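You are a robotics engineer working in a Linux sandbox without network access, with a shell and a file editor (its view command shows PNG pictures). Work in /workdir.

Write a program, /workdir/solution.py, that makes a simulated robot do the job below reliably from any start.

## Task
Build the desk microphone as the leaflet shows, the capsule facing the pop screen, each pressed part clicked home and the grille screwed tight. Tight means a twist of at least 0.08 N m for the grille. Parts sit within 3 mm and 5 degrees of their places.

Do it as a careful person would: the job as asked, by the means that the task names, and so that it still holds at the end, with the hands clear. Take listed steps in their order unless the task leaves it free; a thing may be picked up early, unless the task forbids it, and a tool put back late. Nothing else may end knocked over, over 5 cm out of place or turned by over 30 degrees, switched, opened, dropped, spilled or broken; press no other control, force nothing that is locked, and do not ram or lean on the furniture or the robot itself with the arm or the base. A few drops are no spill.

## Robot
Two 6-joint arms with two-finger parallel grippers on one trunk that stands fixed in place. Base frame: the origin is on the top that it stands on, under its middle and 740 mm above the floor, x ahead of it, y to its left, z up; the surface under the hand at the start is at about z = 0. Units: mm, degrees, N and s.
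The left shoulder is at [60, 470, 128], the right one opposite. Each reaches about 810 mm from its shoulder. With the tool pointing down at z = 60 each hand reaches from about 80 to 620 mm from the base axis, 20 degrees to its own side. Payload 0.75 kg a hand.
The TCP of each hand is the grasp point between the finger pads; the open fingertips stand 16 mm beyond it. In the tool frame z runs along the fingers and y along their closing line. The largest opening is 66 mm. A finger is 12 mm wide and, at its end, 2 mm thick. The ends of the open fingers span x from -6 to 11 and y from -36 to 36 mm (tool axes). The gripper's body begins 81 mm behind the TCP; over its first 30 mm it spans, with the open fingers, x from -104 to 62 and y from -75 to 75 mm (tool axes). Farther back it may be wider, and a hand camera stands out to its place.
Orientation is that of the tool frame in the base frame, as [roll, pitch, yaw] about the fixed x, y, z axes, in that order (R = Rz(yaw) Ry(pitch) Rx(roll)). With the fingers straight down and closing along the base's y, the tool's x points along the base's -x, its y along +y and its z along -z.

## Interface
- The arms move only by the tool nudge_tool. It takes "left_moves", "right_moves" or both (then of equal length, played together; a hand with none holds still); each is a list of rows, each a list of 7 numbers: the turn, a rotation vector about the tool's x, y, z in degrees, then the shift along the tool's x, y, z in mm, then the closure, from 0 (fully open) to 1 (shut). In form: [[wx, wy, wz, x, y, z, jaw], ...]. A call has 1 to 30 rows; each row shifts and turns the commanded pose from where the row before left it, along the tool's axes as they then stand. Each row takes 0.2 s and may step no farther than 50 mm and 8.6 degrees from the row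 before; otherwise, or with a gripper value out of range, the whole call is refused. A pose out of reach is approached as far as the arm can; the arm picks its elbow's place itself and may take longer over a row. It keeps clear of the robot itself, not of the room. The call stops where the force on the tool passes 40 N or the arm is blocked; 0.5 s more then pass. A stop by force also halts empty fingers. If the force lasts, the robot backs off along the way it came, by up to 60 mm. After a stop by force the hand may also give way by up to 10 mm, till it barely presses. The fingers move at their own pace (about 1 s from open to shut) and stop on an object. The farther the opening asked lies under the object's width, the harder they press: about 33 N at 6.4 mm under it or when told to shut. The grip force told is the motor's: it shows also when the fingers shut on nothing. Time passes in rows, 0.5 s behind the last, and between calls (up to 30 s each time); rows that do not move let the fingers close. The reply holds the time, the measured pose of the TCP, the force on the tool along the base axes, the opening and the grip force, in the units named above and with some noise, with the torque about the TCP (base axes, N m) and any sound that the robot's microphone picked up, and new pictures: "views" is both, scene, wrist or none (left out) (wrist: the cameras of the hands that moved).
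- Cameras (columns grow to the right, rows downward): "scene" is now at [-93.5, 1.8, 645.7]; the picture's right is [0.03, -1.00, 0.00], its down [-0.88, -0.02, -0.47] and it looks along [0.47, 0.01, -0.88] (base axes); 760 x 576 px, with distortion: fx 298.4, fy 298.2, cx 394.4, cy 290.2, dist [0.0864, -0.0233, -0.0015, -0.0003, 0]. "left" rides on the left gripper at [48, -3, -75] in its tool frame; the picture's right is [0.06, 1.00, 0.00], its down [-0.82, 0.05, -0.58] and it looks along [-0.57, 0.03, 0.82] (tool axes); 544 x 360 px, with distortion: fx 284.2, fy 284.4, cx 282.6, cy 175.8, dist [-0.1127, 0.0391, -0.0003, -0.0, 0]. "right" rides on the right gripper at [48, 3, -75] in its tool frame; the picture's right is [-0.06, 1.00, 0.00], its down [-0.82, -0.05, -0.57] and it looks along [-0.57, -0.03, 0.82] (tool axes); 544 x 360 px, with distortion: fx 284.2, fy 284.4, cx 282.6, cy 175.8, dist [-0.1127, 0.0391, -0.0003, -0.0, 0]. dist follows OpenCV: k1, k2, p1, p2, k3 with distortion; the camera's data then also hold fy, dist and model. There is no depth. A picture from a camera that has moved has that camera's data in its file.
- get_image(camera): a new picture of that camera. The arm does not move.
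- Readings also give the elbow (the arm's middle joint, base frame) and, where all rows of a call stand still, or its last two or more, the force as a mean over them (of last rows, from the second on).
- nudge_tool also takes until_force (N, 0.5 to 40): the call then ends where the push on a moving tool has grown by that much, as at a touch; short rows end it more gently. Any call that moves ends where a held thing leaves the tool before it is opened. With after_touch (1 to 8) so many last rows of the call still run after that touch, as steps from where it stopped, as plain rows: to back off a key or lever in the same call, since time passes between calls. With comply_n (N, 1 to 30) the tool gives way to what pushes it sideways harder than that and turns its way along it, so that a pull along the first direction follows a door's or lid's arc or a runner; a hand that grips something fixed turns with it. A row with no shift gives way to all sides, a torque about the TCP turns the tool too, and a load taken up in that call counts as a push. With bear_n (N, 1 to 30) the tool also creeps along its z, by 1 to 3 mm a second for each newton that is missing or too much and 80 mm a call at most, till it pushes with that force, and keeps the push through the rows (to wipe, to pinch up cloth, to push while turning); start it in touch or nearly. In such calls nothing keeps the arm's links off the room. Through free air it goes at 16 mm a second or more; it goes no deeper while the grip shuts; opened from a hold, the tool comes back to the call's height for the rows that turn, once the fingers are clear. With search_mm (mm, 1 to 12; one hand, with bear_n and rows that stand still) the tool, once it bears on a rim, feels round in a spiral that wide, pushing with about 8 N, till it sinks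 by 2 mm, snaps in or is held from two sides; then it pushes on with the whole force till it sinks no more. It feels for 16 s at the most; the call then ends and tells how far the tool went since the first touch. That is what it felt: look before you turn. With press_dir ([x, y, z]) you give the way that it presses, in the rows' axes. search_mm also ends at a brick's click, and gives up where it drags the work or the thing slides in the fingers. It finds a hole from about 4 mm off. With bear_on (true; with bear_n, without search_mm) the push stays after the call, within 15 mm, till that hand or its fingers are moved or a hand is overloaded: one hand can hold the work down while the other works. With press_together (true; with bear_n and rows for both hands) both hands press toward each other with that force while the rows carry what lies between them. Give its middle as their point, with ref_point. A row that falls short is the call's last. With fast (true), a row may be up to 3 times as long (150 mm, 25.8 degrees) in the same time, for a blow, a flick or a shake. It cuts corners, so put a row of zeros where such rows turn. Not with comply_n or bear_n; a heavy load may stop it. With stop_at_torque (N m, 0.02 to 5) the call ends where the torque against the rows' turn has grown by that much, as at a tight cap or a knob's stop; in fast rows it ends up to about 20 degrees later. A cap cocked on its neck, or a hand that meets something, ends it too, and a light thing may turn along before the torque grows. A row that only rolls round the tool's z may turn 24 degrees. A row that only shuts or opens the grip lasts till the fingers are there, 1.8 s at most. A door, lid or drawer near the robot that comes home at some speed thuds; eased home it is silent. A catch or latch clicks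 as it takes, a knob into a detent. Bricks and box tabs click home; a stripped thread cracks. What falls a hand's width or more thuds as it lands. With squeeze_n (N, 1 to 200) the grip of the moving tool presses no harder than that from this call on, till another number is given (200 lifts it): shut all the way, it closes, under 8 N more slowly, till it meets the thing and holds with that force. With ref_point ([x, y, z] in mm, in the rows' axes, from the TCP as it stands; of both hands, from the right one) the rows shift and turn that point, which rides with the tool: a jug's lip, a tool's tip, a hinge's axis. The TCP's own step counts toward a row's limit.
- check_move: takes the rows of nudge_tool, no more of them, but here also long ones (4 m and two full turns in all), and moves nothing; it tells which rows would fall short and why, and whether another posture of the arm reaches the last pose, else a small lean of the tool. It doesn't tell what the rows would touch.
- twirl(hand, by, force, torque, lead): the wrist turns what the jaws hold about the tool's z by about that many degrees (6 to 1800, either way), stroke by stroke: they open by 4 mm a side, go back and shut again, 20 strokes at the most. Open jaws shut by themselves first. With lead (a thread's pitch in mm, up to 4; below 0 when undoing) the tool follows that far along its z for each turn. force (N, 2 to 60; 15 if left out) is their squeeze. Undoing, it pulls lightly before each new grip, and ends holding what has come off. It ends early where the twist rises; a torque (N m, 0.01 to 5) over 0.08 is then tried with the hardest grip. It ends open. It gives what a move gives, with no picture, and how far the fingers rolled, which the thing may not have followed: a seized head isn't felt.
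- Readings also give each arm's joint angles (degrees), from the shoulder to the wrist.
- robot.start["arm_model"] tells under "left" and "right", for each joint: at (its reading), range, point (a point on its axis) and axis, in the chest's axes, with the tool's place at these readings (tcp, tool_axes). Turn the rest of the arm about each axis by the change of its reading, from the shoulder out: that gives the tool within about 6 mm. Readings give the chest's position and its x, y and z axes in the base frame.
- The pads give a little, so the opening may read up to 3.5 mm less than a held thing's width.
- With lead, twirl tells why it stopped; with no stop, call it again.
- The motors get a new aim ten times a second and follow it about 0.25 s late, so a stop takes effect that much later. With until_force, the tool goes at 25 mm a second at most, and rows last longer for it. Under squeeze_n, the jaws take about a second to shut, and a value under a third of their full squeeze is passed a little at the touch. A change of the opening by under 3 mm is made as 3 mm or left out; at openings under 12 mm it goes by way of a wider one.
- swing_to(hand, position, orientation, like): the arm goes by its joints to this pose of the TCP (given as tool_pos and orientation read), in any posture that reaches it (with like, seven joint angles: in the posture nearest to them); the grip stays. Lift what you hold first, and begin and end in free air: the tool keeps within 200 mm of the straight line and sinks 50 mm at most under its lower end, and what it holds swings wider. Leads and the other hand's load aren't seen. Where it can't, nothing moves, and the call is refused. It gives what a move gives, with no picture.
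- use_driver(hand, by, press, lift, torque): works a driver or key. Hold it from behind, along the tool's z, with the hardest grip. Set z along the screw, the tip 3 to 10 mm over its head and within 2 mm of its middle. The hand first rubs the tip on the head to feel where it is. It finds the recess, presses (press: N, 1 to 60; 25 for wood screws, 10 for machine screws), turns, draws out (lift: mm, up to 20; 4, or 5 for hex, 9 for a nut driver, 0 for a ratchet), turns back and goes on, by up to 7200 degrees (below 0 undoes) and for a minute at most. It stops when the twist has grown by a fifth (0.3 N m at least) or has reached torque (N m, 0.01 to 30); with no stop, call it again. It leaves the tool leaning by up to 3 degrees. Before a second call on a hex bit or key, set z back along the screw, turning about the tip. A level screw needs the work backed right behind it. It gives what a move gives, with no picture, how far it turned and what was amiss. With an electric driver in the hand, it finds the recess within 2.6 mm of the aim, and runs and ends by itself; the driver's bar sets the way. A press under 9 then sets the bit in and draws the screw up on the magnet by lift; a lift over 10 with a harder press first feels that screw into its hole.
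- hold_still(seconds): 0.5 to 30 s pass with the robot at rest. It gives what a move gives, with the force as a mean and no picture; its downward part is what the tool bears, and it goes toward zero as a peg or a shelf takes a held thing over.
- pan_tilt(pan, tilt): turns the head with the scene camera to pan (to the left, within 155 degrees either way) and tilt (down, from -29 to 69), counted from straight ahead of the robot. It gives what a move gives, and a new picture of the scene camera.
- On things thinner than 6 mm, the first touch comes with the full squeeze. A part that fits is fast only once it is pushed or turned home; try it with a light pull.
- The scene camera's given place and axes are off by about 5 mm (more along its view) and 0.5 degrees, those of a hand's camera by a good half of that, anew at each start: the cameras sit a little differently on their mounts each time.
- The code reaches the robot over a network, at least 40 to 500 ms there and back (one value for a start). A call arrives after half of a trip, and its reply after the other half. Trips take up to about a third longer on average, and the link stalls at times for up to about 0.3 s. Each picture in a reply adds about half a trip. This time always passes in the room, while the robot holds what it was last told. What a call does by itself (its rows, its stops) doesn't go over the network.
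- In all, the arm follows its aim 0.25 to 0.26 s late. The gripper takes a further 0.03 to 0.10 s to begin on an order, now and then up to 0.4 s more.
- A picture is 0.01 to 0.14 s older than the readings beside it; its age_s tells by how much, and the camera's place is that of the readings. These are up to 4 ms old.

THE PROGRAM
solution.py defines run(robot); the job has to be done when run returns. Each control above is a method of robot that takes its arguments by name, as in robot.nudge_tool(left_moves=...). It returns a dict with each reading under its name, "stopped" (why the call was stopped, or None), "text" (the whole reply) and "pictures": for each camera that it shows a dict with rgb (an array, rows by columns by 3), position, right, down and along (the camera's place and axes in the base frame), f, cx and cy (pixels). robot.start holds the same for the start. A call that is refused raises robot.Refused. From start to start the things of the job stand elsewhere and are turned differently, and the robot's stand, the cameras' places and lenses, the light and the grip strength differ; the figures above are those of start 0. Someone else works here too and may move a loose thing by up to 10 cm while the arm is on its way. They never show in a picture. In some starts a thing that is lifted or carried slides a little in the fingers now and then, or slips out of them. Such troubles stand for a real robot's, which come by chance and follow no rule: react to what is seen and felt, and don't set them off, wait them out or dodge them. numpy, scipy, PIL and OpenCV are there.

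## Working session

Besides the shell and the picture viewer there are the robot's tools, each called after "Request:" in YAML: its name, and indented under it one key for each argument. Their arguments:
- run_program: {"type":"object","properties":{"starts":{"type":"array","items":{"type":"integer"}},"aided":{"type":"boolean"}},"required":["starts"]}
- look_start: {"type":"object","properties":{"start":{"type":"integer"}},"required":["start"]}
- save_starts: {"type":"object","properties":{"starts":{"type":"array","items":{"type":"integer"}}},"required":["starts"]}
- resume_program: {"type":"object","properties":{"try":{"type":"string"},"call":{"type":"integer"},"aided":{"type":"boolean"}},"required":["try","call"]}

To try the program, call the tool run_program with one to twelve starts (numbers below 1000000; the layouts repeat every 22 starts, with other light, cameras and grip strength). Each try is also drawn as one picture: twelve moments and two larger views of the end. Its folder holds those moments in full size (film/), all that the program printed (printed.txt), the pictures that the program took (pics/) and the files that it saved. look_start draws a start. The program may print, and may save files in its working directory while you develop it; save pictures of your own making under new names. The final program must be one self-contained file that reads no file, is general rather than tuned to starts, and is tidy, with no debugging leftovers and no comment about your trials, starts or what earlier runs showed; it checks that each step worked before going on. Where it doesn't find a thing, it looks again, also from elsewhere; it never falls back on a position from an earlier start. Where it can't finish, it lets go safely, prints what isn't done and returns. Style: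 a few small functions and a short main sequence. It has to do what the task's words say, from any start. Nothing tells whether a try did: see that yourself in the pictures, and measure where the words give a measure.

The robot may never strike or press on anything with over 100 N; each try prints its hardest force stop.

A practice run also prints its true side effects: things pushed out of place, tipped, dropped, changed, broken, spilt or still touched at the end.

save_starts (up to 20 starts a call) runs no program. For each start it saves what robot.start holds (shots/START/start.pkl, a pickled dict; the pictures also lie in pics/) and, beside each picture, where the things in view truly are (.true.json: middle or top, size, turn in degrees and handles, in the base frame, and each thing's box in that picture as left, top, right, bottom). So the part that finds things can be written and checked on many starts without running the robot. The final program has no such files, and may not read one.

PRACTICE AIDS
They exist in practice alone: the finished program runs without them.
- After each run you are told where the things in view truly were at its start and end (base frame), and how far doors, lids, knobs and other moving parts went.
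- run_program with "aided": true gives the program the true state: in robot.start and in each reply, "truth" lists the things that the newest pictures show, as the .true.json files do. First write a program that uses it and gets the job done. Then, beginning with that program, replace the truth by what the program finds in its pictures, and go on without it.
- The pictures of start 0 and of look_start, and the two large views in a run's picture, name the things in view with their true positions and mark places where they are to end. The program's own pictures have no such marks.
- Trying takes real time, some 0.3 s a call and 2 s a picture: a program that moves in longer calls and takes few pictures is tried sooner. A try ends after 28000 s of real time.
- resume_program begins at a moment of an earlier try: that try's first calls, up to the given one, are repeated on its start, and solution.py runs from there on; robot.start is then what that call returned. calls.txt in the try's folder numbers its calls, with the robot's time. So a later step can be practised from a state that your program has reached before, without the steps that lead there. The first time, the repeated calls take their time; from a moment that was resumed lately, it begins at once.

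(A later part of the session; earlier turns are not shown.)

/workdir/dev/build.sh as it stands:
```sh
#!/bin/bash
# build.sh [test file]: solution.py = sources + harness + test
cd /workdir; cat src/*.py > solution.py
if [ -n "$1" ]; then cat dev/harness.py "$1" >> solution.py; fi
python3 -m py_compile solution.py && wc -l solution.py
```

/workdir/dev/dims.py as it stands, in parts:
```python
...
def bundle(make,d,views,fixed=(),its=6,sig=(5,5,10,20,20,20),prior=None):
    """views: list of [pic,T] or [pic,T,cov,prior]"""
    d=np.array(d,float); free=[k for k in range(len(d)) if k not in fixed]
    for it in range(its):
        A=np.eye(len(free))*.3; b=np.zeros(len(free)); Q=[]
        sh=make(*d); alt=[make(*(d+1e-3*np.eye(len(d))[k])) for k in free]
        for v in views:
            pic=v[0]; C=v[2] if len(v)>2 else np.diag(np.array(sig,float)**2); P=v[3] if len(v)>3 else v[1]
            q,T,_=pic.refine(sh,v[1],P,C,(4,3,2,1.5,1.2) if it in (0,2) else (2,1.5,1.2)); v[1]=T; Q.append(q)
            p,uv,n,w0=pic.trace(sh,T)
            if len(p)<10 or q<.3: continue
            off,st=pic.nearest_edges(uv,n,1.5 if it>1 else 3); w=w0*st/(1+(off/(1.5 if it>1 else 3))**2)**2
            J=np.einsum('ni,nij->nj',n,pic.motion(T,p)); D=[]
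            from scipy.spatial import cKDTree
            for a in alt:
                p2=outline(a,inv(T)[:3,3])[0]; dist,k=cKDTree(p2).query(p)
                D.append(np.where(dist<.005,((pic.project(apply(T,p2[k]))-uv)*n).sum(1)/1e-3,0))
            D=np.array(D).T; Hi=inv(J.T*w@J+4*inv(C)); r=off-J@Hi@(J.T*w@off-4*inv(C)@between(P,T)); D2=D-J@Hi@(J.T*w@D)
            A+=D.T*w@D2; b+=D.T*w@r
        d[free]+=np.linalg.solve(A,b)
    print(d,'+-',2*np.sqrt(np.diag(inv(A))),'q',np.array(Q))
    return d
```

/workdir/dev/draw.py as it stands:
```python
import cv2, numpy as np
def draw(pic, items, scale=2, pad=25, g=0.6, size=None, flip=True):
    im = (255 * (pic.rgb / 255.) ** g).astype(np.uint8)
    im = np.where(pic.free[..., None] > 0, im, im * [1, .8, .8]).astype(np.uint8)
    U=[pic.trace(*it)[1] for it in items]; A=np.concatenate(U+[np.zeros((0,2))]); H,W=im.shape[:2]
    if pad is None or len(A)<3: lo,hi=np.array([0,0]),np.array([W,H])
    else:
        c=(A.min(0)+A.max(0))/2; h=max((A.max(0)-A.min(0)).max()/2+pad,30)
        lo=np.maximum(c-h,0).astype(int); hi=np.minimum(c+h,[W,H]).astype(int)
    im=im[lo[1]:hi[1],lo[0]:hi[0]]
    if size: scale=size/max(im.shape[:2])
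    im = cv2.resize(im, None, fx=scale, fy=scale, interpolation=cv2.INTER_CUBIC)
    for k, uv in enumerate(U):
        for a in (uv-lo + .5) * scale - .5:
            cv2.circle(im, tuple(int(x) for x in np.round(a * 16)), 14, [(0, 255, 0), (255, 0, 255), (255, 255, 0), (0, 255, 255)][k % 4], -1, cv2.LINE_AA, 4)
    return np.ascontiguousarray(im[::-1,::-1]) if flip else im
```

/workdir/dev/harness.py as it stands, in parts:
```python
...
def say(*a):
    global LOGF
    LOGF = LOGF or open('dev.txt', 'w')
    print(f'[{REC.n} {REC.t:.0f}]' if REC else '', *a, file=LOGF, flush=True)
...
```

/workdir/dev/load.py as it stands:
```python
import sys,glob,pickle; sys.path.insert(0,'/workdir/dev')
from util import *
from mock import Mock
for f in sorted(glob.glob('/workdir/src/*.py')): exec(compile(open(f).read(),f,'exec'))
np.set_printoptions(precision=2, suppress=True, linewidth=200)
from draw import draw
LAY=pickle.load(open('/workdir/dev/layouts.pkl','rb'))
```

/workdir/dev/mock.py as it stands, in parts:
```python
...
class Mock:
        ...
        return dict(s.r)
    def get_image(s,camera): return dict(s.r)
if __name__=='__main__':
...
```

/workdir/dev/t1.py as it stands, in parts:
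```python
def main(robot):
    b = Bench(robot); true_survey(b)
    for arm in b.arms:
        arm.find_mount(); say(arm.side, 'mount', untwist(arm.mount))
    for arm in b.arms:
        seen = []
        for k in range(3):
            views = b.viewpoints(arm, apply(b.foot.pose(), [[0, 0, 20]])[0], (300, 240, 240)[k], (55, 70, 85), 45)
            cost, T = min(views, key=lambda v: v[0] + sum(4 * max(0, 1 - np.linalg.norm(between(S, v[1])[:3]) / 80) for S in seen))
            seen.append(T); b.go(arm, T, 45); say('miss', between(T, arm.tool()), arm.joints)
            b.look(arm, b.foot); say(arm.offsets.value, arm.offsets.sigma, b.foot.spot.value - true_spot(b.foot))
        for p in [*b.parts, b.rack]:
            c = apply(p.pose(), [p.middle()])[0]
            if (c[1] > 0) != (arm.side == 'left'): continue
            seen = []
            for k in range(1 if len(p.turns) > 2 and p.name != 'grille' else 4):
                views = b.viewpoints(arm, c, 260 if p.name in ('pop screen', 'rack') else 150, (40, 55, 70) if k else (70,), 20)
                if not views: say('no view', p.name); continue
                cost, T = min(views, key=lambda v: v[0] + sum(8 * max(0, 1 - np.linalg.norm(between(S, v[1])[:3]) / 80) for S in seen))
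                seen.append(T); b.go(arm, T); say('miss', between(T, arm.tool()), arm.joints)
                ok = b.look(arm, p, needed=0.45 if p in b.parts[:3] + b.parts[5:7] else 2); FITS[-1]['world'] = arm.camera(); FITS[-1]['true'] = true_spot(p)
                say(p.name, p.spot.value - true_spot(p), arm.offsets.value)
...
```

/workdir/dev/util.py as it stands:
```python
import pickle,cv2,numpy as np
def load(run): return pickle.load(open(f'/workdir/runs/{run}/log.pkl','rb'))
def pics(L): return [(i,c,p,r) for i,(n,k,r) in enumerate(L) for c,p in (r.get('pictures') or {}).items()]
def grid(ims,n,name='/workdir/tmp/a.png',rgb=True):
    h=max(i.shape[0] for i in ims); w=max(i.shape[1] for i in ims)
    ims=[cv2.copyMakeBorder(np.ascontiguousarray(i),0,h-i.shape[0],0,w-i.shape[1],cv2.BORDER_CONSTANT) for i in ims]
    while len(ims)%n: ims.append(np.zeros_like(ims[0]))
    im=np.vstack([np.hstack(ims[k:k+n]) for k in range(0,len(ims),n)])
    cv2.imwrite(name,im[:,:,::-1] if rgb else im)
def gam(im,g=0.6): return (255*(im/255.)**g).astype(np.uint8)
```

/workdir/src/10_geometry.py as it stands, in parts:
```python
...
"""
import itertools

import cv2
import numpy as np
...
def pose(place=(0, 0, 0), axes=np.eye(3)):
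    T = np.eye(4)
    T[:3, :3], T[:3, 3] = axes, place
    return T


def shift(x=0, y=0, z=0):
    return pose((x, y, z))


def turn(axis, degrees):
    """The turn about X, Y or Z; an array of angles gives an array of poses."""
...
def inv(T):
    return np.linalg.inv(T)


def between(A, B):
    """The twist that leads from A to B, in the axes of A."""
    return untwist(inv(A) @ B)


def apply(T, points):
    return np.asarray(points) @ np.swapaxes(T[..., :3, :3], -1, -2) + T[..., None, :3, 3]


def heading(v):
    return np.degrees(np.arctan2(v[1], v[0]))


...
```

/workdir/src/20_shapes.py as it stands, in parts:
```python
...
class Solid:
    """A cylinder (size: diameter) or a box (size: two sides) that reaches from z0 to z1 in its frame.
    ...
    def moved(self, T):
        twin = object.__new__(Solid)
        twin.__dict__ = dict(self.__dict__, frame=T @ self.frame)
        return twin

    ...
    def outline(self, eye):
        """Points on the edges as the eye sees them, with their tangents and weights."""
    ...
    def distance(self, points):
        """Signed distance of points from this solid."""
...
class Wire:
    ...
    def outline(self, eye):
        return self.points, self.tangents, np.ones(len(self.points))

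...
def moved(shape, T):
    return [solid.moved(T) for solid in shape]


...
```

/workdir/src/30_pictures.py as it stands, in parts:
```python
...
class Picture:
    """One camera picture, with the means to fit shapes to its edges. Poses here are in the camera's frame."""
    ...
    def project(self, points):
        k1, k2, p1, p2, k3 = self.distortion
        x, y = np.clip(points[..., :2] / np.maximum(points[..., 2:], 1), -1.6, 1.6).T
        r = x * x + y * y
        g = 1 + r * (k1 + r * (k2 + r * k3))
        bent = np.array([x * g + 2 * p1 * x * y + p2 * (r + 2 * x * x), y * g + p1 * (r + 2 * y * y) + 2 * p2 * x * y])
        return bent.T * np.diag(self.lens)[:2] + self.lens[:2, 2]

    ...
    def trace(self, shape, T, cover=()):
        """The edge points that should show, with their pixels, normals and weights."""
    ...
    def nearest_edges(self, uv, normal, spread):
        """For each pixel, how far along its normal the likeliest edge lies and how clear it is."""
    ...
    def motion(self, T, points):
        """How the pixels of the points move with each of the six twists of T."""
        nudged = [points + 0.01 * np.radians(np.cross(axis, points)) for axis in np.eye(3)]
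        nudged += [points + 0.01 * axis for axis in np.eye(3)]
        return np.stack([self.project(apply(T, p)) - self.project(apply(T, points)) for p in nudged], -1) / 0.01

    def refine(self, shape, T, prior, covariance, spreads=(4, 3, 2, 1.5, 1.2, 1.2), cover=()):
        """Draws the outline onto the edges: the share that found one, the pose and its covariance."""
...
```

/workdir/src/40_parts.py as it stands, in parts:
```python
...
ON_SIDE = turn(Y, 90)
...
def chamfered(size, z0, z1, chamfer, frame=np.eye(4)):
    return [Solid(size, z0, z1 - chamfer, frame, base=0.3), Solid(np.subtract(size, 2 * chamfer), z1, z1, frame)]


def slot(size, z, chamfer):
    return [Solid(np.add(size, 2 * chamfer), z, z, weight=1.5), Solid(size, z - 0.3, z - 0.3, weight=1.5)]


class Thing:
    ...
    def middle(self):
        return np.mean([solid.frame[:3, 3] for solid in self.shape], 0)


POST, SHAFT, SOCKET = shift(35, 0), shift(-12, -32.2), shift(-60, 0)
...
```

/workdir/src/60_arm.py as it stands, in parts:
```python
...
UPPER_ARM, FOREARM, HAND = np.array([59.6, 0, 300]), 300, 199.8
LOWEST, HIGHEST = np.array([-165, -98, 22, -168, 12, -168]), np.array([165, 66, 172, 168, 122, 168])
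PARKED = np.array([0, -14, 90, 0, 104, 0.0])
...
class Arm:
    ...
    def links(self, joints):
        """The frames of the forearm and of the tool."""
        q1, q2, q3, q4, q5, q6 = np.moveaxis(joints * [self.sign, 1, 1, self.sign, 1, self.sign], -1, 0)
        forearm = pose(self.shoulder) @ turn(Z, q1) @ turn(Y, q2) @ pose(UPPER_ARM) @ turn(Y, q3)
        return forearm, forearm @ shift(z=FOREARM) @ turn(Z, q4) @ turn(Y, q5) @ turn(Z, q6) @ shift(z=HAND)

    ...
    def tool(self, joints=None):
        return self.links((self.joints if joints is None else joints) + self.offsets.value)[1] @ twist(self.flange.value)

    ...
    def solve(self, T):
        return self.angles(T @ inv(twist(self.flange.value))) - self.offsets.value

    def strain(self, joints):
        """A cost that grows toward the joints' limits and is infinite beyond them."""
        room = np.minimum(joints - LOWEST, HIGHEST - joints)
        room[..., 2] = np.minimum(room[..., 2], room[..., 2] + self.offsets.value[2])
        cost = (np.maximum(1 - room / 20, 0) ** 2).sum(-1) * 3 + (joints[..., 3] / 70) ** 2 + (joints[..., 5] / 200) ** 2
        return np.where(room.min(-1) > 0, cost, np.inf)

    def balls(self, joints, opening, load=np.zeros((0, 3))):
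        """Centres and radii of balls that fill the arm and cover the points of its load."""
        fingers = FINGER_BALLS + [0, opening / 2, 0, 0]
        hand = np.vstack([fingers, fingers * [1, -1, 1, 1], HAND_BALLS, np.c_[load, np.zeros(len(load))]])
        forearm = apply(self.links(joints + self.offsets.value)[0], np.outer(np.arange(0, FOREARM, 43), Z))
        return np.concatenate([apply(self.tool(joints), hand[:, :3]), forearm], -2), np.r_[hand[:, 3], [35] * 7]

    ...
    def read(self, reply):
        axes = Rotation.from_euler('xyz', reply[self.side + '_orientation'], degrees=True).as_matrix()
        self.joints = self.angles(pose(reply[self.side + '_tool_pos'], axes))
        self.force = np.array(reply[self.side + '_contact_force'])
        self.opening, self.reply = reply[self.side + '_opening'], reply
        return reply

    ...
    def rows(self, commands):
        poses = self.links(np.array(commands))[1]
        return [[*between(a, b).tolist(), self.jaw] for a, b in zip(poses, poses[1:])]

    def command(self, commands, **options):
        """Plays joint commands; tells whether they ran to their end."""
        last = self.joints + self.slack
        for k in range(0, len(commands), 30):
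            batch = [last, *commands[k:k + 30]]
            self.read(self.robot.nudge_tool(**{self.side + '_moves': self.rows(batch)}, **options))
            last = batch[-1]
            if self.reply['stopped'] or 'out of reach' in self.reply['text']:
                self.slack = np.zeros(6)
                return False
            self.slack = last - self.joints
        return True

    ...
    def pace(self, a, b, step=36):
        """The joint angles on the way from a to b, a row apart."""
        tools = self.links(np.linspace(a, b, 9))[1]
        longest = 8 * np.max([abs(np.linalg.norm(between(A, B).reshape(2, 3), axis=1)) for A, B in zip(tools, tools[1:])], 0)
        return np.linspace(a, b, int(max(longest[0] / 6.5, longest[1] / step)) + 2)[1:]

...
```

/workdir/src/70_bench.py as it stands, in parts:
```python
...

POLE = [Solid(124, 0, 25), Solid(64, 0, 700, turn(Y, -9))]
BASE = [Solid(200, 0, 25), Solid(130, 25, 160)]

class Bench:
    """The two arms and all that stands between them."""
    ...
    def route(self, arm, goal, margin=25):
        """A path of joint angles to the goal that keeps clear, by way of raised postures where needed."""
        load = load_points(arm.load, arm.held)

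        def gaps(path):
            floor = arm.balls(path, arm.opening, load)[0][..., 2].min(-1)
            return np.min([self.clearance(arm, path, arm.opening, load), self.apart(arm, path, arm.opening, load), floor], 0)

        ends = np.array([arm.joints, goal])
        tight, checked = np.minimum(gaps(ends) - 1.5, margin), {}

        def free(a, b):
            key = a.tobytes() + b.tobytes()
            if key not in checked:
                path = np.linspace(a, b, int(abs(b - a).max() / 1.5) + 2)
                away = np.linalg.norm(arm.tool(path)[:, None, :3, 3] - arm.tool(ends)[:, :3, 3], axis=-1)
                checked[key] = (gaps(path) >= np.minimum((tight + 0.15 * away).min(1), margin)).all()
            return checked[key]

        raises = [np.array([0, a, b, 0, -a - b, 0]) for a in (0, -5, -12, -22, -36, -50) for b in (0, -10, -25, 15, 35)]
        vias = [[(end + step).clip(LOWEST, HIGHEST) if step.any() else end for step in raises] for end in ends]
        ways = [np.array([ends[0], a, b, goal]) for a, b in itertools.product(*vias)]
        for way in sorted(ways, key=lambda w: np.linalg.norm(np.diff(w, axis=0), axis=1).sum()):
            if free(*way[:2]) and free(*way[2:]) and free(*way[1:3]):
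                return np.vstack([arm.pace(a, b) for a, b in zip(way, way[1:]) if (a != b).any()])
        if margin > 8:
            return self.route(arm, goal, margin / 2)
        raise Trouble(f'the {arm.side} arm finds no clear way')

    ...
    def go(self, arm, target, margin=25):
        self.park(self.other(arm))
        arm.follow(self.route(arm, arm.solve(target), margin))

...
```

```bash
cd /workdir && cat > tmp/p1.py <<'E'
exec(open('/workdir/dev/load.py').read())
import re,collections
O=pickle.load(open('runs/012_start5/probe.pkl','rb'))
b=Bench(Mock(5)); arm=b.arms[0]; b.belief.mean[:]=0
D=[]
for pole,path,t in O:
    m=re.search(r'\(row (\d+): ([^;]*); short by ([\d.]+)',t)
    if not m: D.append((pole,path[-1],0)); continue
    k=int(m[1])-1
    if 'body' not in m[2]: print(t[:150]); continue
    if k<8: continue
    s=min(float(m[3]),10)/10; D.append((pole,path[k]*(1-s)+path[k-1]*s,1))
pickle.dump(D,open('tmp/probe.pkl','wb'))
for pole in (0,1):
  print('pole' if pole else 'base')
  R=[]
  for p,q,hit in D:
    if p!=pole or not hit: continue
    c,r=arm.balls(q,66); sol=POLE if pole else moved(BASE,shift(60,470))
    g=np.array([s.distance(c)-r for s in sol]); i,j=np.unravel_index(g.argmin(),g.shape); T=arm.tool(q); o=np.array([0,0] if pole else [60,470])
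    R.append((j,i,g.min(),T[2,3],np.hypot(*(T[:2,3]-o)),heading(T[:2,3]-o),(heading(T[:2,0])-heading(T[:2,3]-o)+180)%360-180,np.degrees(np.arcsin(T[2,0]))))
  for r in sorted(R)[::2]: print(np.round(r).astype(int),end=' ')
  print()
E
python3 tmp/p1.py
```

```text
base
[  0   0  35  60 158 -25 -56 -15] [   1    0   -1   18  120  -23 -161   30] [   1    1   35  100  126  -18 -147   15] [   2    0   13   30  150  -20 -123   30] [  3   0  22  18 154 -17 -51 -30] [   3    1  -11  150   76 -103  -42   15] [  4   0  14  18 160 -67 -74 -15] [   4    0   22   18  170  -61 -112    0] [  4   0  29  30 177 -89 -90 -30] [   4    0   32   30  174  -59 -115    0] [   4    0   34   18  175  -28 -130    0] [  4   0  37  30 179 -20 -67   0] [  5   0  18  18 170 -44 -90 -45] [  6   1  -5 100 128 -43 -98   0] [  6   1  13 100 145  -8 -87 -15] [  7   0  27  60 140  -2  35 -30] [   7    0   29   60  149 -123  133   30] [  7   1  41 100 137 -97  46 -45] [  8   0  13  18 146  -6 139  30] [   8    1   54  100  144 -136  155   30] [ 10   1  39 100 140  -3  58 -45] [ 11   0  19  18 170 -10  94   0] [ 11   0  20  18 170 -84  80   0] [ 11   0  25  30 170 -54  87 -15] [  11    0   30   30  174 -129   78    0] [ 12   1   0 100 120 -59  99  30] [  13    1   11  100  147 -105  121  -15] [  13    1   16  100  150 -107   95  -30] [ 14   1 -12 100 159 -54 142 -45] [ 14   1  12  60 175  -1 136 -30] [  17    1   32   18  180  -11 -127  -15] [ 18   1 -17 100 157 -43 163 -45] [ 18   1   1  60 130  -4 169   0] [ 18   1  10  18 139 -81 170   0] [  18    1   13  100  104  -44 -168    0] [ 18   1  24  60 128 -92 170  15] [  19    1   11   30  140  -38 -173    0] [  19    1   16   60  155 -111 -147  -15] [  19    1   34   18  184  -80 -177  -15] [ 22   0  30  18 236 -86 -31  30] [ 22   1 -23  18 160 -21  16   0]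 [ 22   1  17  18 167 -11 -39   0] [ 22   1  20  18 236 -43 -11  15] [  22    1   41   60  204 -103   40   30] [ 24   1  12  60 199 -80 154 -45] [  32    1   24   18  215   -3 -145  -45] 
pole
[  0   0  -7  18  80  68 -42 -45] [   1    0   -5   30   86  124 -143   30] [  3   0  -3  18  95 142 -61 -45] [  5   1   0 100  74  66 -96 -30] [  7   0  -6  30  80  94  35 -45] [  9   0 -12  18  69  26 153  30] [ 11   0   1  18 108  79  79 -15] [ 11   0   8  18 105  43  53   0] [ 12   1  -2 100  67  75  50 -15] [ 14   1 -10  60 100  99  66   0] [ 14   1 -10  30 110 104 101 -30] [ 14   1  -6  60 100 100  57   0] [ 14   1   1  30 120  81 110 -45] [14  1 11 60 90 27 59  0] [  17    1  -17  220  110  121 -116    0] [ 17   1 -15  60 110 131 -96   0] [  17    1  -12   30  104  125 -118    0] [  17    1   -9  100  100  118 -134    0] [ 17   1  -6  60  90 106 -73   0] [  17    1   -5   18  109   98 -138  -15] [ 17   1   4  18 118 103 -57  15] [ 18   1 -18  60  90 130 149   0] [ 18   1 -11 100  96 122 160   0] [ 18   1  -2 220 120 144 125   0] [ 18   1   5  60  67  76 144  15] [ 19   1 -14  18  85 105 178   0] [  19    1    4   60   70   44 -150    0] [ 20   1  -5  30  78 112  28   0] [ 21   1  -6  18  96  84 -43   0] [ 22   1 -23  30 125 149 -12 -15] [ 22   1 -20  30 125  60 -13   0] [ 22   1 -18 150 165 103   3  30] [ 22   1 -16  30 130 103 -28   0] [ 22   1 -15 100  90  45 -33   0] [ 22   1 -12  18 167  62  -5  15] [ 22   1 -10  18 130  89   9   0] [ 22   1  -7 150  76 147  24 -45] [ 22   1   6  18 175 116  19  30] [ 25   1 -26  60 146  44 163 -45] [ 25   1 -23 100  96  54 -33  30] [ 25   1 -20 150 110  92 -47  30] [  25    1  -19   18  139  123 -172  -30] [ 25   1  -9  18 159 139 -29  30] [ 25   1  -1 150 138 137 131 -15] 
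```

```bash
cd /workdir && cat > tmp/p2.py <<'E'
exec(open('/workdir/dev/load.py').read())
from scipy.optimize import differential_evolution as de
b=Bench(Mock(5)); arm=b.arms[0]; b.belief.mean[:]=0
D=pickle.load(open('tmp/probe.pkl','rb'))
for pole in (0,1):
    Q=np.array([q for p,q,h in D if p==pole]); H=np.array([h for p,q,h in D if p==pole])>0
    c,r=arm.balls(Q,66); c=c-([0,0,0] if pole else [60,470,0])
    def cyl(c,R,h):
        p=np.stack([np.hypot(c[...,0],c[...,1])-R,c[...,2]-h],-1); return np.linalg.norm(np.maximum(p,0),axis=-1)+np.minimum(p.max(-1),0)
    def gap(x):
        c2=apply(turn(Y,x[4])@shift(-x[5]),c.reshape(-1,3)).reshape(c.shape) if pole else c
        return (np.minimum(cyl(c,x[0],x[1]),cyl(c2,x[2],x[3]))-r).min(-1)
    def f(x):
        g=gap(x); return np.abs(g[H]).mean()+np.maximum(-g[~H],0).sum()/len(g)
    o=de(f,[(30,160),(0,130),(5,110),(60,900)]+([(0,15),(-30,30)] if pole else []),seed=1,maxiter=60,popsize=15)
    print(o.x,o.fun,np.percentile(gap(o.x)[H],[0,5,25,50,75,95,100]))
E
python3 tmp/p2.py
```

```text
[111.63  84.05  76.21 132.6 ] 5.461909081614767 [-20.6  -11.92  -5.14   0.     3.63   9.53  34.27]
[ 48.05  82.09  18.12 649.03  15.    18.17] 4.128003056664796 [-15.75 -11.16  -3.92   0.02   2.88   7.81  11.35]
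```

```bash
cd /workdir && python3 - <<'E'
p='src/70_bench.py'; s=open(p).read()
s=s.replace("""POLE = [Solid(124, 0, 25), Solid(64, 0, 700, turn(Y, -9))]
BASE = [Solid(200, 0, 25), Solid(130, 25, 160)]""","""POLE = [Solid(116, 0, 14), Solid(92, 0, 82), Solid(44, 0, 700, shift(12) @ turn(Y, -15))]
BASE = [Solid(210, 0, 80), Solid(140, 80, 160)]""")
s=s.replace("""                return np.vstack([arm.pace(a, b) for a, b in zip(way, way[1:]) if (a != b).any()])
""","""                path = np.vstack([arm.pace(a, b) for a, b in zip(way, way[1:]) if (a != b).any()])
                if not arm.barred(path):
                    return path
                refusals += 1
                if refusals > 12:
                    break
""")
s=s.replace("tight, checked = np.minimum(gaps(ends) - 1.5, margin), {}","tight, checked, refusals = np.minimum(gaps(ends) - 1.5, margin), {}, 0")
s=s.replace("""        vias = [[(end + step).clip(LOWEST, HIGHEST) if step.any() else end for step in raises] for end in ends]
""","""        vias = [[end] + [q for q in (end + raises[1:]).clip(LOWEST + 5, HIGHEST - 5) if np.isfinite(arm.strain(q))] for end in ends]
""")
s=s.replace("raises = [np.array([0, a, b, 0, -a - b, 0]) for a in (0, -5, -12, -22, -36, -50) for b in (0, -10, -25, 15, 35)]","raises = np.array([[0, a, b, 0, -a - b, 0] for a in (0, -5, -12, -22, -36, -50) for b in (0, -10, -25, -45, 15, 35)])")
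open(p,'w').write(s)
p='src/60_arm.py'; s=open(p).read()
s=s.replace("np.array([165, 66, 172, 168, 122, 168])","np.array([165, 66, 172, 168, 121, 168])")
s=s.replace("""        return np.where(room.min(-1) > 0, cost, np.inf)
""","""        wrist = apply(self.links(joints)[0], [FOREARM * Z])[..., 0, :] - self.shoulder
        ahead = (wrist * turn(Z, self.sign * joints[..., 0])[..., :3, 0]).sum(-1)
        return np.where((room.min(-1) > 0) & (ahead > 70), cost, np.inf)
""")
s=s.replace("""    def command(self, commands""","""    def barred(self, path):
        \"\"\"The places on a path, from 0 to 1, where the robot says that it would fall short.\"\"\"
        picks = np.linspace(len(path) - 1, 0, min(len(path), 30)).round().astype(int)[::-1]
        text = self.robot.check_move(**{self.side + '_moves': self.rows([self.joints + self.slack, *path[picks]])})['text']
        short = re.search(r'fall short: row ([\\d, ]+)', text)
        return [int(row) / len(picks) for row in short[1].split(',')] if short else []

    def command(self, commands""")
open(p,'w').write(s)
p='src/10_geometry.py'; s=open(p).read()
s=s.replace("import itertools\n","import itertools\nimport re\n")
open(p,'w').write(s)
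p='dev/mock.py'; s=open(p).read()
s=s.replace("    def get_image","    def check_move(s,**k): return {'text':'every row is in reach'}\n    def get_image")
open(p,'w').write(s)
p='dev/t1.py'; s=open(p).read()
s=s.replace("(40, 55, 70) if k else (70,), 20)","(25, 40, 55) if k else (70,), 20)")
s=s.replace("                seen.append(T); b.go(arm, T); say(","                seen.append(T)\n                try: b.go(arm, T)\n                except Trouble as e: say(e); continue\n                say(")
s=s.replace("260 if p.name in ('pop screen', 'rack') else 150","290 if p.name in ('pop screen',) else 150").replace("[*b.parts, b.rack]","b.parts").replace("c = apply(p.pose(), [p.middle()])[0]","c = apply(p.pose(), [p.middle() + Z * 30 * (p.name == 'pop screen')])[0]")
open(p,'w').write(s)
E
dev/build.sh dev/t1.py; python3 dev/mock.py 9
```

```text
872 solution.py
calls 112 time 173.50000000000017 cpu 23
```

Request:
run_program:
  starts: [1,9]
  aided: true

```text
start 1: the program ran to its end; ended at 183 s after 108 calls; force stops 0; side effects: none; picture: runs/013_start1/film.png
truly, at the start (base frame, mm): microphone foot middle [212.0, 55.0, 37.0], turned 43.0 degrees; stem tube middle [298.0, 278.0, 15.0], turned 143.0 degrees; rubber damper middle [135.0, 333.0, 6.0], turned 132.0 degrees; brass band middle [194.0, 214.0, 5.0], turned 45.0 degrees; body sleeve middle [4.0, 144.0, 32.0], turned 9.0 degrees; gain knob middle [-8.0, -228.0, 9.0], turned -128.0 degrees; bottom cup middle [106.0, 224.0, 13.0], turned 67.0 degrees; circuit board middle [320.0, -236.0, 37.0], turned -114.0 degrees; capsule deck middle [340.0, -131.0, 12.0], turned -20.0 degrees; capsule middle [66.0, -120.0, 6.0], turned -60.0 degrees; grille middle [162.0, -178.0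, 25.0], turned 78.0 degrees; pop screen middle [279.0, -332.0, 109.0], turned -114.0 degrees; parts rack middle [299.0, -287.0, 10.0], turned -114.0 degrees
truly, at the end (base frame, mm): microphone foot middle [212.0, 55.0, 37.0], turned 43.0 degrees; stem tube middle [298.0, 278.0, 15.0], turned 143.0 degrees; rubber damper middle [135.0, 333.0, 6.0], turned 132.0 degrees; brass band middle [194.0, 214.0, 5.0], turned 45.0 degrees; body sleeve middle [4.0, 144.0, 32.0], turned 9.0 degrees; gain knob middle [-8.0, -228.0, 9.0], turned -128.0 degrees; bottom cup middle [106.0, 224.0, 13.0], turned 67.0 degrees; circuit board middle [320.0, -236.0, 37.0], turned -114.0 degrees; capsule deck middle [340.0, -131.0, 12.0], turned -20.0 degrees; capsule middle [66.0, -120.0, 6.0], turned -60.0 degrees; grille middle [162.0, -178.0, 25.0], turned 78.0 degrees; pop screen middle [279.0, -332.0, 109.0], turned -114.0 degrees; parts rack middle [299.0, -287.0, 10.0], turned -114.0 degrees
calls 108 time 183.3 cpu 19

start 9: the program ran to its end; ended at 210 s after 112 calls; force stops 0; side effects: none; picture: runs/013_start9/film.png
truly, at the start (base frame, mm): microphone foot middle [148.0, -9.0, 37.0], turned -104.0 degrees; stem tube middle [174.0, 266.0, 15.0], turned 155.0 degrees; rubber damper middle [17.0, 184.0, 6.0], turned -120.0 degrees; brass band middle [279.0, 126.0, 5.0], turned 126.0 degrees; body sleeve middle [307.0, -19.0, 32.0], turned -59.0 degrees; gain knob middle [-13.0, -124.0, 9.0], turned -104.0 degrees; bottom cup middle [193.0, 137.0, 13.0], turned -79.0 degrees; circuit board middle [213.0, -267.0, 37.0], turned -105.0 degrees; capsule deck middle [80.0, -283.0, 12.0], turned 160.0 degrees; capsule middle [338.0, -231.0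, 6.0], turned 16.0 degrees; grille middle [220.0, -173.0, 25.0], turned 80.0 degrees; pop screen middle [185.0, -368.0, 109.0], turned -105.0 degrees; microphone leaflet middle [473.0, 43.0, 133.0], turned -91.0 degrees; parts rack middle [199.0, -320.0, 10.0], turned -105.0 degrees
truly, at the end (base frame, mm): microphone foot middle [148.0, -9.0, 37.0], turned -104.0 degrees; stem tube middle [174.0, 266.0, 15.0], turned 155.0 degrees; rubber damper middle [17.0, 184.0, 6.0], turned -120.0 degrees; brass band middle [279.0, 126.0, 5.0], turned 126.0 degrees; body sleeve middle [307.0, -19.0, 32.0], turned -59.0 degrees; gain knob middle [-13.0, -124.0, 9.0], turned -104.0 degrees; bottom cup middle [193.0, 137.0, 13.0], turned -79.0 degrees; circuit board middle [213.0, -267.0, 37.0], turned -105.0 degrees; capsule deck middle [80.0, -283.0, 12.0], turned 160.0 degrees; capsule middle [338.0, -231.0, 6.0], turned 16.0 degrees; grille middle [220.0, -173.0, 25.0], turned 80.0 degrees; pop screen middle [185.0, -368.0, 109.0], turned -105.0 degrees; parts rack middle [199.0, -320.0, 10.0], turned -105.0 degrees
calls 112 time 210.0 cpu 19
```

```bash
cd /workdir && cat > tmp/s1.py <<'E'
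exec(open('/workdir/dev/load.py').read())
ims=[]
for run in ('013_start1','013_start9'):
  F=pickle.load(open(f'runs/{run}/fits.pkl','rb'))
  for k,f in enumerate(F):
    if f['name'] in ('circuit board','capsule','grille','pop screen') and not (run=='013_start9' and f['name']=='capsule'): ims.append(cv2.resize(cv2.imread(f'runs/{run}/fits/{k:03d}.jpg'),None,fx=.68,fy=.68,interpolation=cv2.INTER_AREA))
grid([i for k,i in enumerate(ims) if k%4],6,rgb=False)
E
python3 tmp/s1.py; grep -v "fit\|miss" runs/013_start1/dev.txt | cut -c1-120 | sed -n '3,5p;10,17p'
```

```text
[3 5] [-0.19 -1.01  0.21  3.02 -0.81  0.67] [1.19 1.01 1.08 1.05 0.91 2.73] [1.34 0.53 0.8 ]
[6 11] [-0.85  0.03 -0.66  3.73 -0.75 -1.31] [0.74 0.48 0.68 0.41 0.59 1.02] [ 2.83 -4.49 -0.23]
[9 16] [-0.82  0.11 -0.77  3.74 -0.72 -1.29] [0.73 0.39 0.55 0.3  0.48 1.  ] [ 2.88 -4.81 -0.21]
[24 39] bottom cup [-2.35 -0.77  0.01] [-0.78 -0.24 -0.24  3.74 -1.05 -1.26]
[27 44] bottom cup [-2.35 -0.77  0.01] [-0.78 -0.24 -0.24  3.74 -1.05 -1.26]
[30 48] brass band [ 1.68 -4.45 -0.26] [-0.35 -0.27 -0.18  3.78 -1.1  -1.33]
[33 52] body sleeve [ 0.44 -1.41  0.33] [-0.08 -0.17 -0.15  3.54 -1.13 -0.95]
[38 63] [ 0.14 -0.03  0.85 -2.6   0.59  0.81] [0.64 0.77 1.23 0.72 0.98 1.36] [-0.85 -5.53 -0.41]
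[41 68] [ 0.11  0.39  0.1  -2.84  1.08  0.63] [0.3  0.43 0.73 0.34 0.54 0.73] [ 0.08 -5.14 -0.09]
[44 76] [ 0.12  0.42  0.06 -2.86  1.1   0.66] [0.28 0.33 0.56 0.23 0.4  0.71] [ 0.35 -4.97 -0.09]
[47 81] gain knob [-1.98 -1.46  0.82] [ 0.09  0.42  0.07 -2.87  1.07  0.62]
```

View /workdir/tmp/a.png

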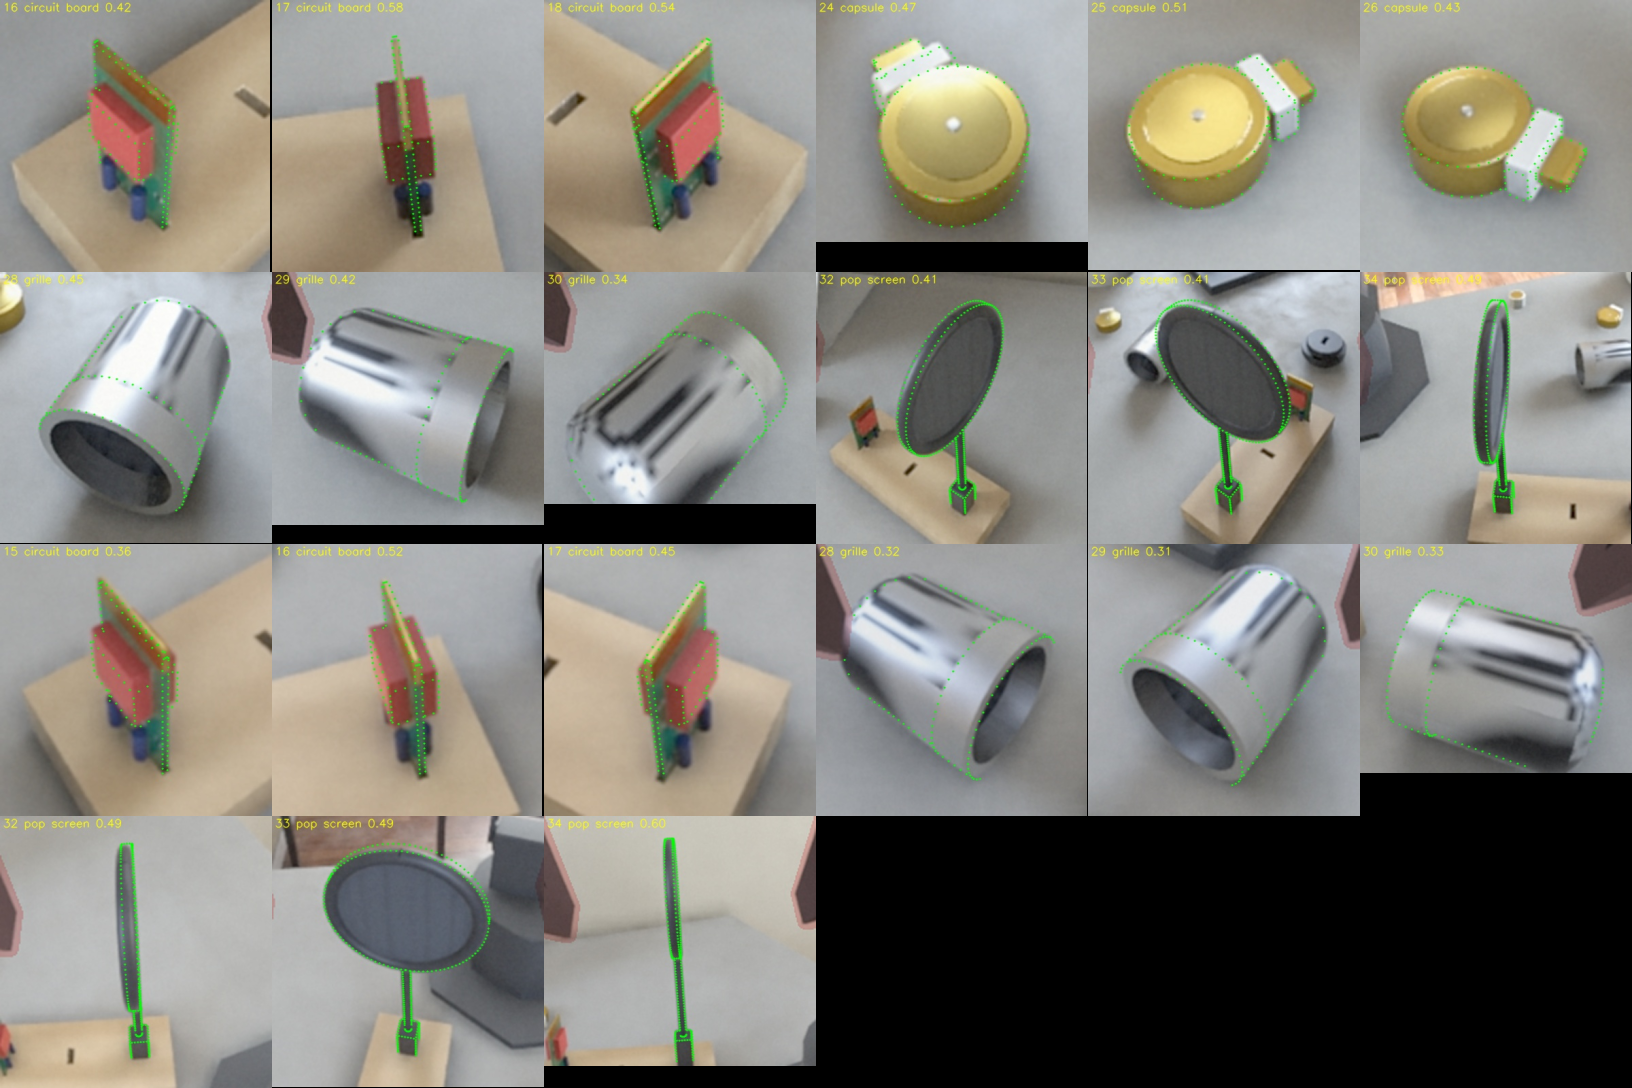

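```bash
cd /workdir && cat >> dev/load.py <<'E'
def repic(f):
    c=f['camera']; L=f['lens']
    p=Picture(dict(rgb=cv2.imdecode(f['png'],1),right=c[:3,0],down=c[:3,1],along=c[:3,2],position=c[:3,3],f=L[0,0],fy=L[1,1],cx=L[0,2],cy=L[1,2],dist=f['dist']))
    p.free=np.unpackbits(f['free'])[:p.free.size].reshape(p.free.shape); return p
def recover(f):
    out=[]
    for rnd,half,frame,bore,mark in f['cover']:
        s=object.__new__(Solid); s.round,s.half,s.frame,s.bore,s.mark=rnd,half,frame,bore,mark; out.append(s)
    return out
def fits(*runs): return [f for r in runs for d in glob.glob(f'/workdir/runs/{r}*') for f in pickle.load(open(d+'/fits.pkl','rb'))]
from scipy.spatial import cKDTree
def bundle(make,d,F,fixed=(),its=6,cov=None,show=None):
    d=np.array(d,float); free=[k for k in range(len(d)) if k not in fixed]
    views=[[repic(f),f['out'][1],f['cov'] if cov is None else cov,f['prior'],recover(f)] for f in F]
    for it in range(its):
        A=np.eye(len(free))*.3; b=np.zeros(len(free)); Q=[]
        sh=make(*d); alt=[make(*(d+1e-3*np.eye(len(d))[k])) for k in free]
        for v in views:
            pic,T,C,P,cv=v
            q,T,_=pic.refine(sh,T,P,C,(4,3,2,1.5,1.2) if it in (0,2) else (2,1.5,1.2),cv); v[1]=T; Q.append(q)
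            p,uv,n,w0=pic.trace(sh,T,cv)
            if len(p)<10 or q<.25: continue
            sp=1.5 if it>1 else 3
            off,st=pic.nearest_edges(uv,n,sp); w=w0*st/(1+(off/sp)**2)**2
            J=np.einsum('ni,nij->nj',n,pic.motion(T,p)); D=[]
            for a in alt:
                p2=outline(a,inv(T)[:3,3])[0]; dist,k=cKDTree(p2).query(p)
                D.append(np.where(dist<.005,((pic.project(apply(T,p2[k]))-uv)*n).sum(1)/1e-3,0))
            D=np.array(D).T; Hi=inv(J.T*w@J+4*inv(C)); r=off-J@Hi@(J.T*w@off-4*inv(C)@between(P,T)); D2=D-J@Hi@(J.T*w@D)
            A+=D.T*w@D2; b+=D.T*w@r
        d[free]+=np.linalg.solve(A,b)
    import inspect
    print(', '.join(f'{n}={x:.2f}' for n,x in zip(inspect.signature(make).parameters,d)),'| q',np.mean(Q).round(2),np.min(Q).round(2))
    return [draw(v[0],[(make(*d),v[1],v[4])],size=330,pad=8) for v in views],d,views
E
cat > tmp/d2.py <<'E'
exec(open('/workdir/dev/load.py').read())
F=fits('013_','011_start5'); ims=[]
def go(name,mk,d,fx=(),show=(1,3,5)):
    print(name,end=': '); I,d,V=bundle(mk,d,[f for f in F if f['name']==name and f['out'][0]>.2],fx); ims.extend(I[k] for k in show if k<len(I))
go('circuit board',lambda t,w,h,bt,bw,b0,b1,g:[Solid((t,w),0,h,bevel=.2,crease=.3),Solid((bt,bw),b0,b1,crease=.5),Solid((t+.01,w),g,h,crease=0,weight=.5)],[1.6,26,62.5,12,19,33,48,55])
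go('capsule',lambda D,t,c,bt,bw,b0,b1,tt,tw,m:[Solid(D,-t/2,t/2,shift(z=c)@ON_SIDE,crease=.5),Solid((bt,bw),b0,b1,crease=.5),Solid((tt,tw),0,b0,crease=.5),Solid(m,t/2,t/2,shift(z=c)@turn(Y,-90),weight=.5)],[32,12,29,10,20,8,14,4,12,25])
go('grille',lambda D,h,d,H,bv,b:[Solid(D,-h,0,turn(X,180),bore=b),Solid(d,-20,H,bevel=bv,crease=0,base=0)][:1]+[Solid(d,h-25,H,bevel=bv,crease=0,base=0)],[50,14,48,65,15,42],show=())
go('pop screen',lambda hw,h0,h1,rd,D,t,c,m:[Solid((hw,hw),h0,h1,crease=.4),Solid(rd,h1,c-D/2+1,base=0),Solid(D,-t/2,t/2,shift(z=c)@ON_SIDE,bevel=t/2,crease=0)]+[Solid(m,1,1,shift(z=c)@turn(Y,a),weight=.4) for a in (90,-90)][:0],[14,14,38,5,93,7,159.5,79],fx=[7])
go('bottom cup',lambda D,f,b,h,c,sx,sy,sc:[Solid(D,0,f),*chamfered(b,f,h,c),*slot((sx,sy),h,sc)],[50,8,43,26,1.5,2.2,26.6,1],show=(1,2,3,5,6,7))
go('capsule deck',lambda D,f0,f,b,h,c,sx,sy,sc:[Solid(D,f0,f),*chamfered(b,f,h,c),*slot((sx,sy),h,sc)],[50,7.4,16.7,42,24,1,4.2,13.4,.8])
grid(ims,6)
E
python3 tmp/d2.py
```

```text
circuit board: t=1.68, w=25.62, h=63.34, bt=11.45, bw=17.50, b0=34.91, b1=53.61, g=56.79 | q 0.62 0.53
capsule: D=31.83, t=11.95, c=28.95, bt=11.81, bw=18.13, b0=7.21, b1=14.24, tt=3.64, tw=11.73, m=24.79 | q 0.59 0.55
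grille: D=49.93, h=14.01, d=48.83, H=65.28, bv=15.09, b=42.00 | q 0.34 0.27
pop screen: hw=12.67, h0=14.00, h1=43.50, rd=5.76, D=91.34, t=8.32, c=159.58, m=79.00 | q 0.76 0.66
bottom cup: D=50.09, f=7.82, b=43.09, h=25.76, c=1.50, sx=1.96, sy=28.80, sc=0.09 | q 0.44 0.31
capsule deck: D=50.35, f0=5.55, f=14.89, b=41.69, h=22.14, c=0.08, sx=4.37, sy=12.13, sc=0.00 | q 0.63 0.45
```

View /workdir/tmp/a.png

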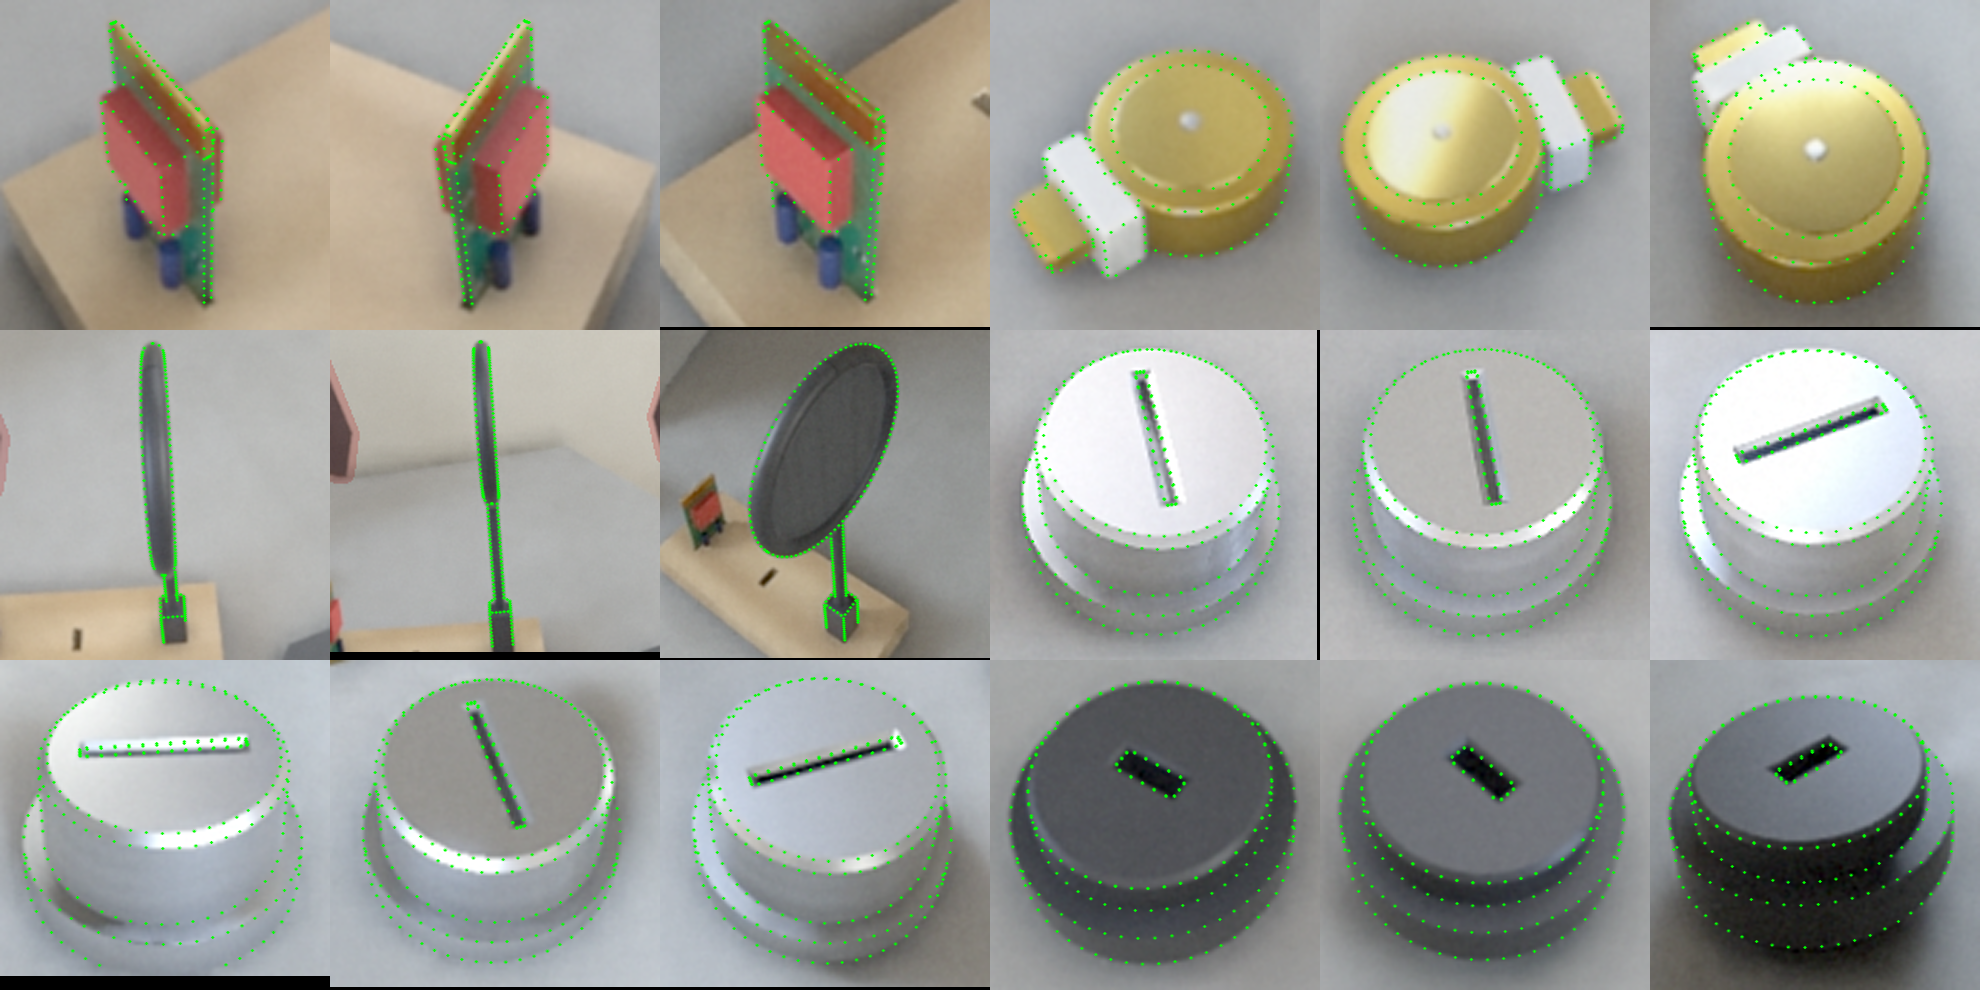

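```bash
cd /workdir && cat > tmp/d3.py <<'E'
exec(open('/workdir/dev/load.py').read())
F=fits('013_','011_start')
_init=Picture.__init__
for pw in (.5,1,1.5,2.2):
    def init(s,data):
        _init(s,data); s.tone=16*(cv2.GaussianBlur((s.rgb.astype(np.float32)/255)**max(pw,1),(0,0),.7)+.015)**min(pw,1)/(1 if pw<1 else 1.3)
    Picture.__init__=init; print(pw)
    def go(name,mk,d,fx=(),n=12):
        print(name,end=': '); bundle(mk,d,[f for f in F if f['name']==name and f['out'][0]>.2][:n],fx,its=5)
    go('pop screen',lambda hw,h1,rd,D,t,c:[Solid((hw,hw),14,h1,crease=.4),Solid(rd,h1,c-D/2+1,base=0),Solid(D,-t/2,t/2,shift(z=c)@ON_SIDE,bevel=t/2,crease=0)],[13,43.5,6,92,8.5,159.5])
    go('gain knob',lambda D,h,b:[Solid(D,0,h,crease=0),Solid(b,h,h)],[22.6,17,18.3])
    go('rubber damper',lambda D,h,b:[Solid(D,0,h,bore=b)],[38,12,12.6],[1])
    go('foot',lambda L,W,z0,h,bv,sq,top,so,sh,sm:[Solid((L,W),z0,h,bevel=bv,crease=0),Solid(12.2,h,59.8,POST,weight=.5,base=0),Solid((sq,sq),59.8,top,POST,base=0),Solid((so,so),h,sh,SOCKET,weight=.7,base=.3),Solid((sm,sm),sh,sh,SOCKET)],[180,110,3,19.3,4.9,8.5,73.5,18.3,33.4,8.2],[2,3,4],20)
E
python3 tmp/d3.py
```

```text
0.5
pop screen: hw=12.66, h1=43.73, rd=5.76, D=91.30, t=8.32, c=159.63 | q 0.76 0.67
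gain knob: D=22.75, h=17.56, b=17.83 | q 0.82 0.76
rubber damper: D=38.41, h=12.00, b=12.63 | q 0.83 0.82
foot: L=180.03, W=110.14, z0=3.00, h=19.30, bv=4.90, sq=8.44, top=73.86, so=18.18, sh=33.28, sm=8.11 | q 0.66 0.59
1
pop screen: hw=13.07, h1=43.24, rd=6.28, D=91.89, t=8.55, c=159.25 | q 0.78 0.69
gain knob: D=22.62, h=17.63, b=18.08 | q 0.84 0.77
rubber damper: D=38.38, h=12.00, b=12.90 | q 0.89 0.87
foot: L=180.17, W=110.26, z0=3.00, h=19.30, bv=4.90, sq=8.29, top=73.82, so=18.14, sh=33.27, sm=8.72 | q 0.63 0.55
1.5
pop screen: hw=13.30, h1=43.44, rd=6.60, D=92.12, t=8.71, c=159.27 | q 0.77 0.68
gain knob: D=22.54, h=17.67, b=18.21 | q 0.84 0.78
rubber damper: D=38.34, h=12.00, b=13.08 | q 0.91 0.88
foot: L=180.25, W=110.31, z0=3.00, h=19.30, bv=4.90, sq=8.14, top=73.84, so=18.11, sh=33.31, sm=9.19 | q 0.57 0.47
2.2
pop screen: hw=13.57, h1=43.61, rd=6.93, D=92.36, t=8.91, c=159.32 | q 0.73 0.62
gain knob: D=22.42, h=17.78, b=18.33 | q 0.84 0.77
rubber damper: D=38.27, h=12.00, b=13.28 | q 0.88 0.85
foot: L=180.36, W=110.40, z0=3.00, h=19.30, bv=4.90, sq=7.88, top=73.79, so=17.77, sh=32.91, sm=9.28 | q 0.46 0.35
```

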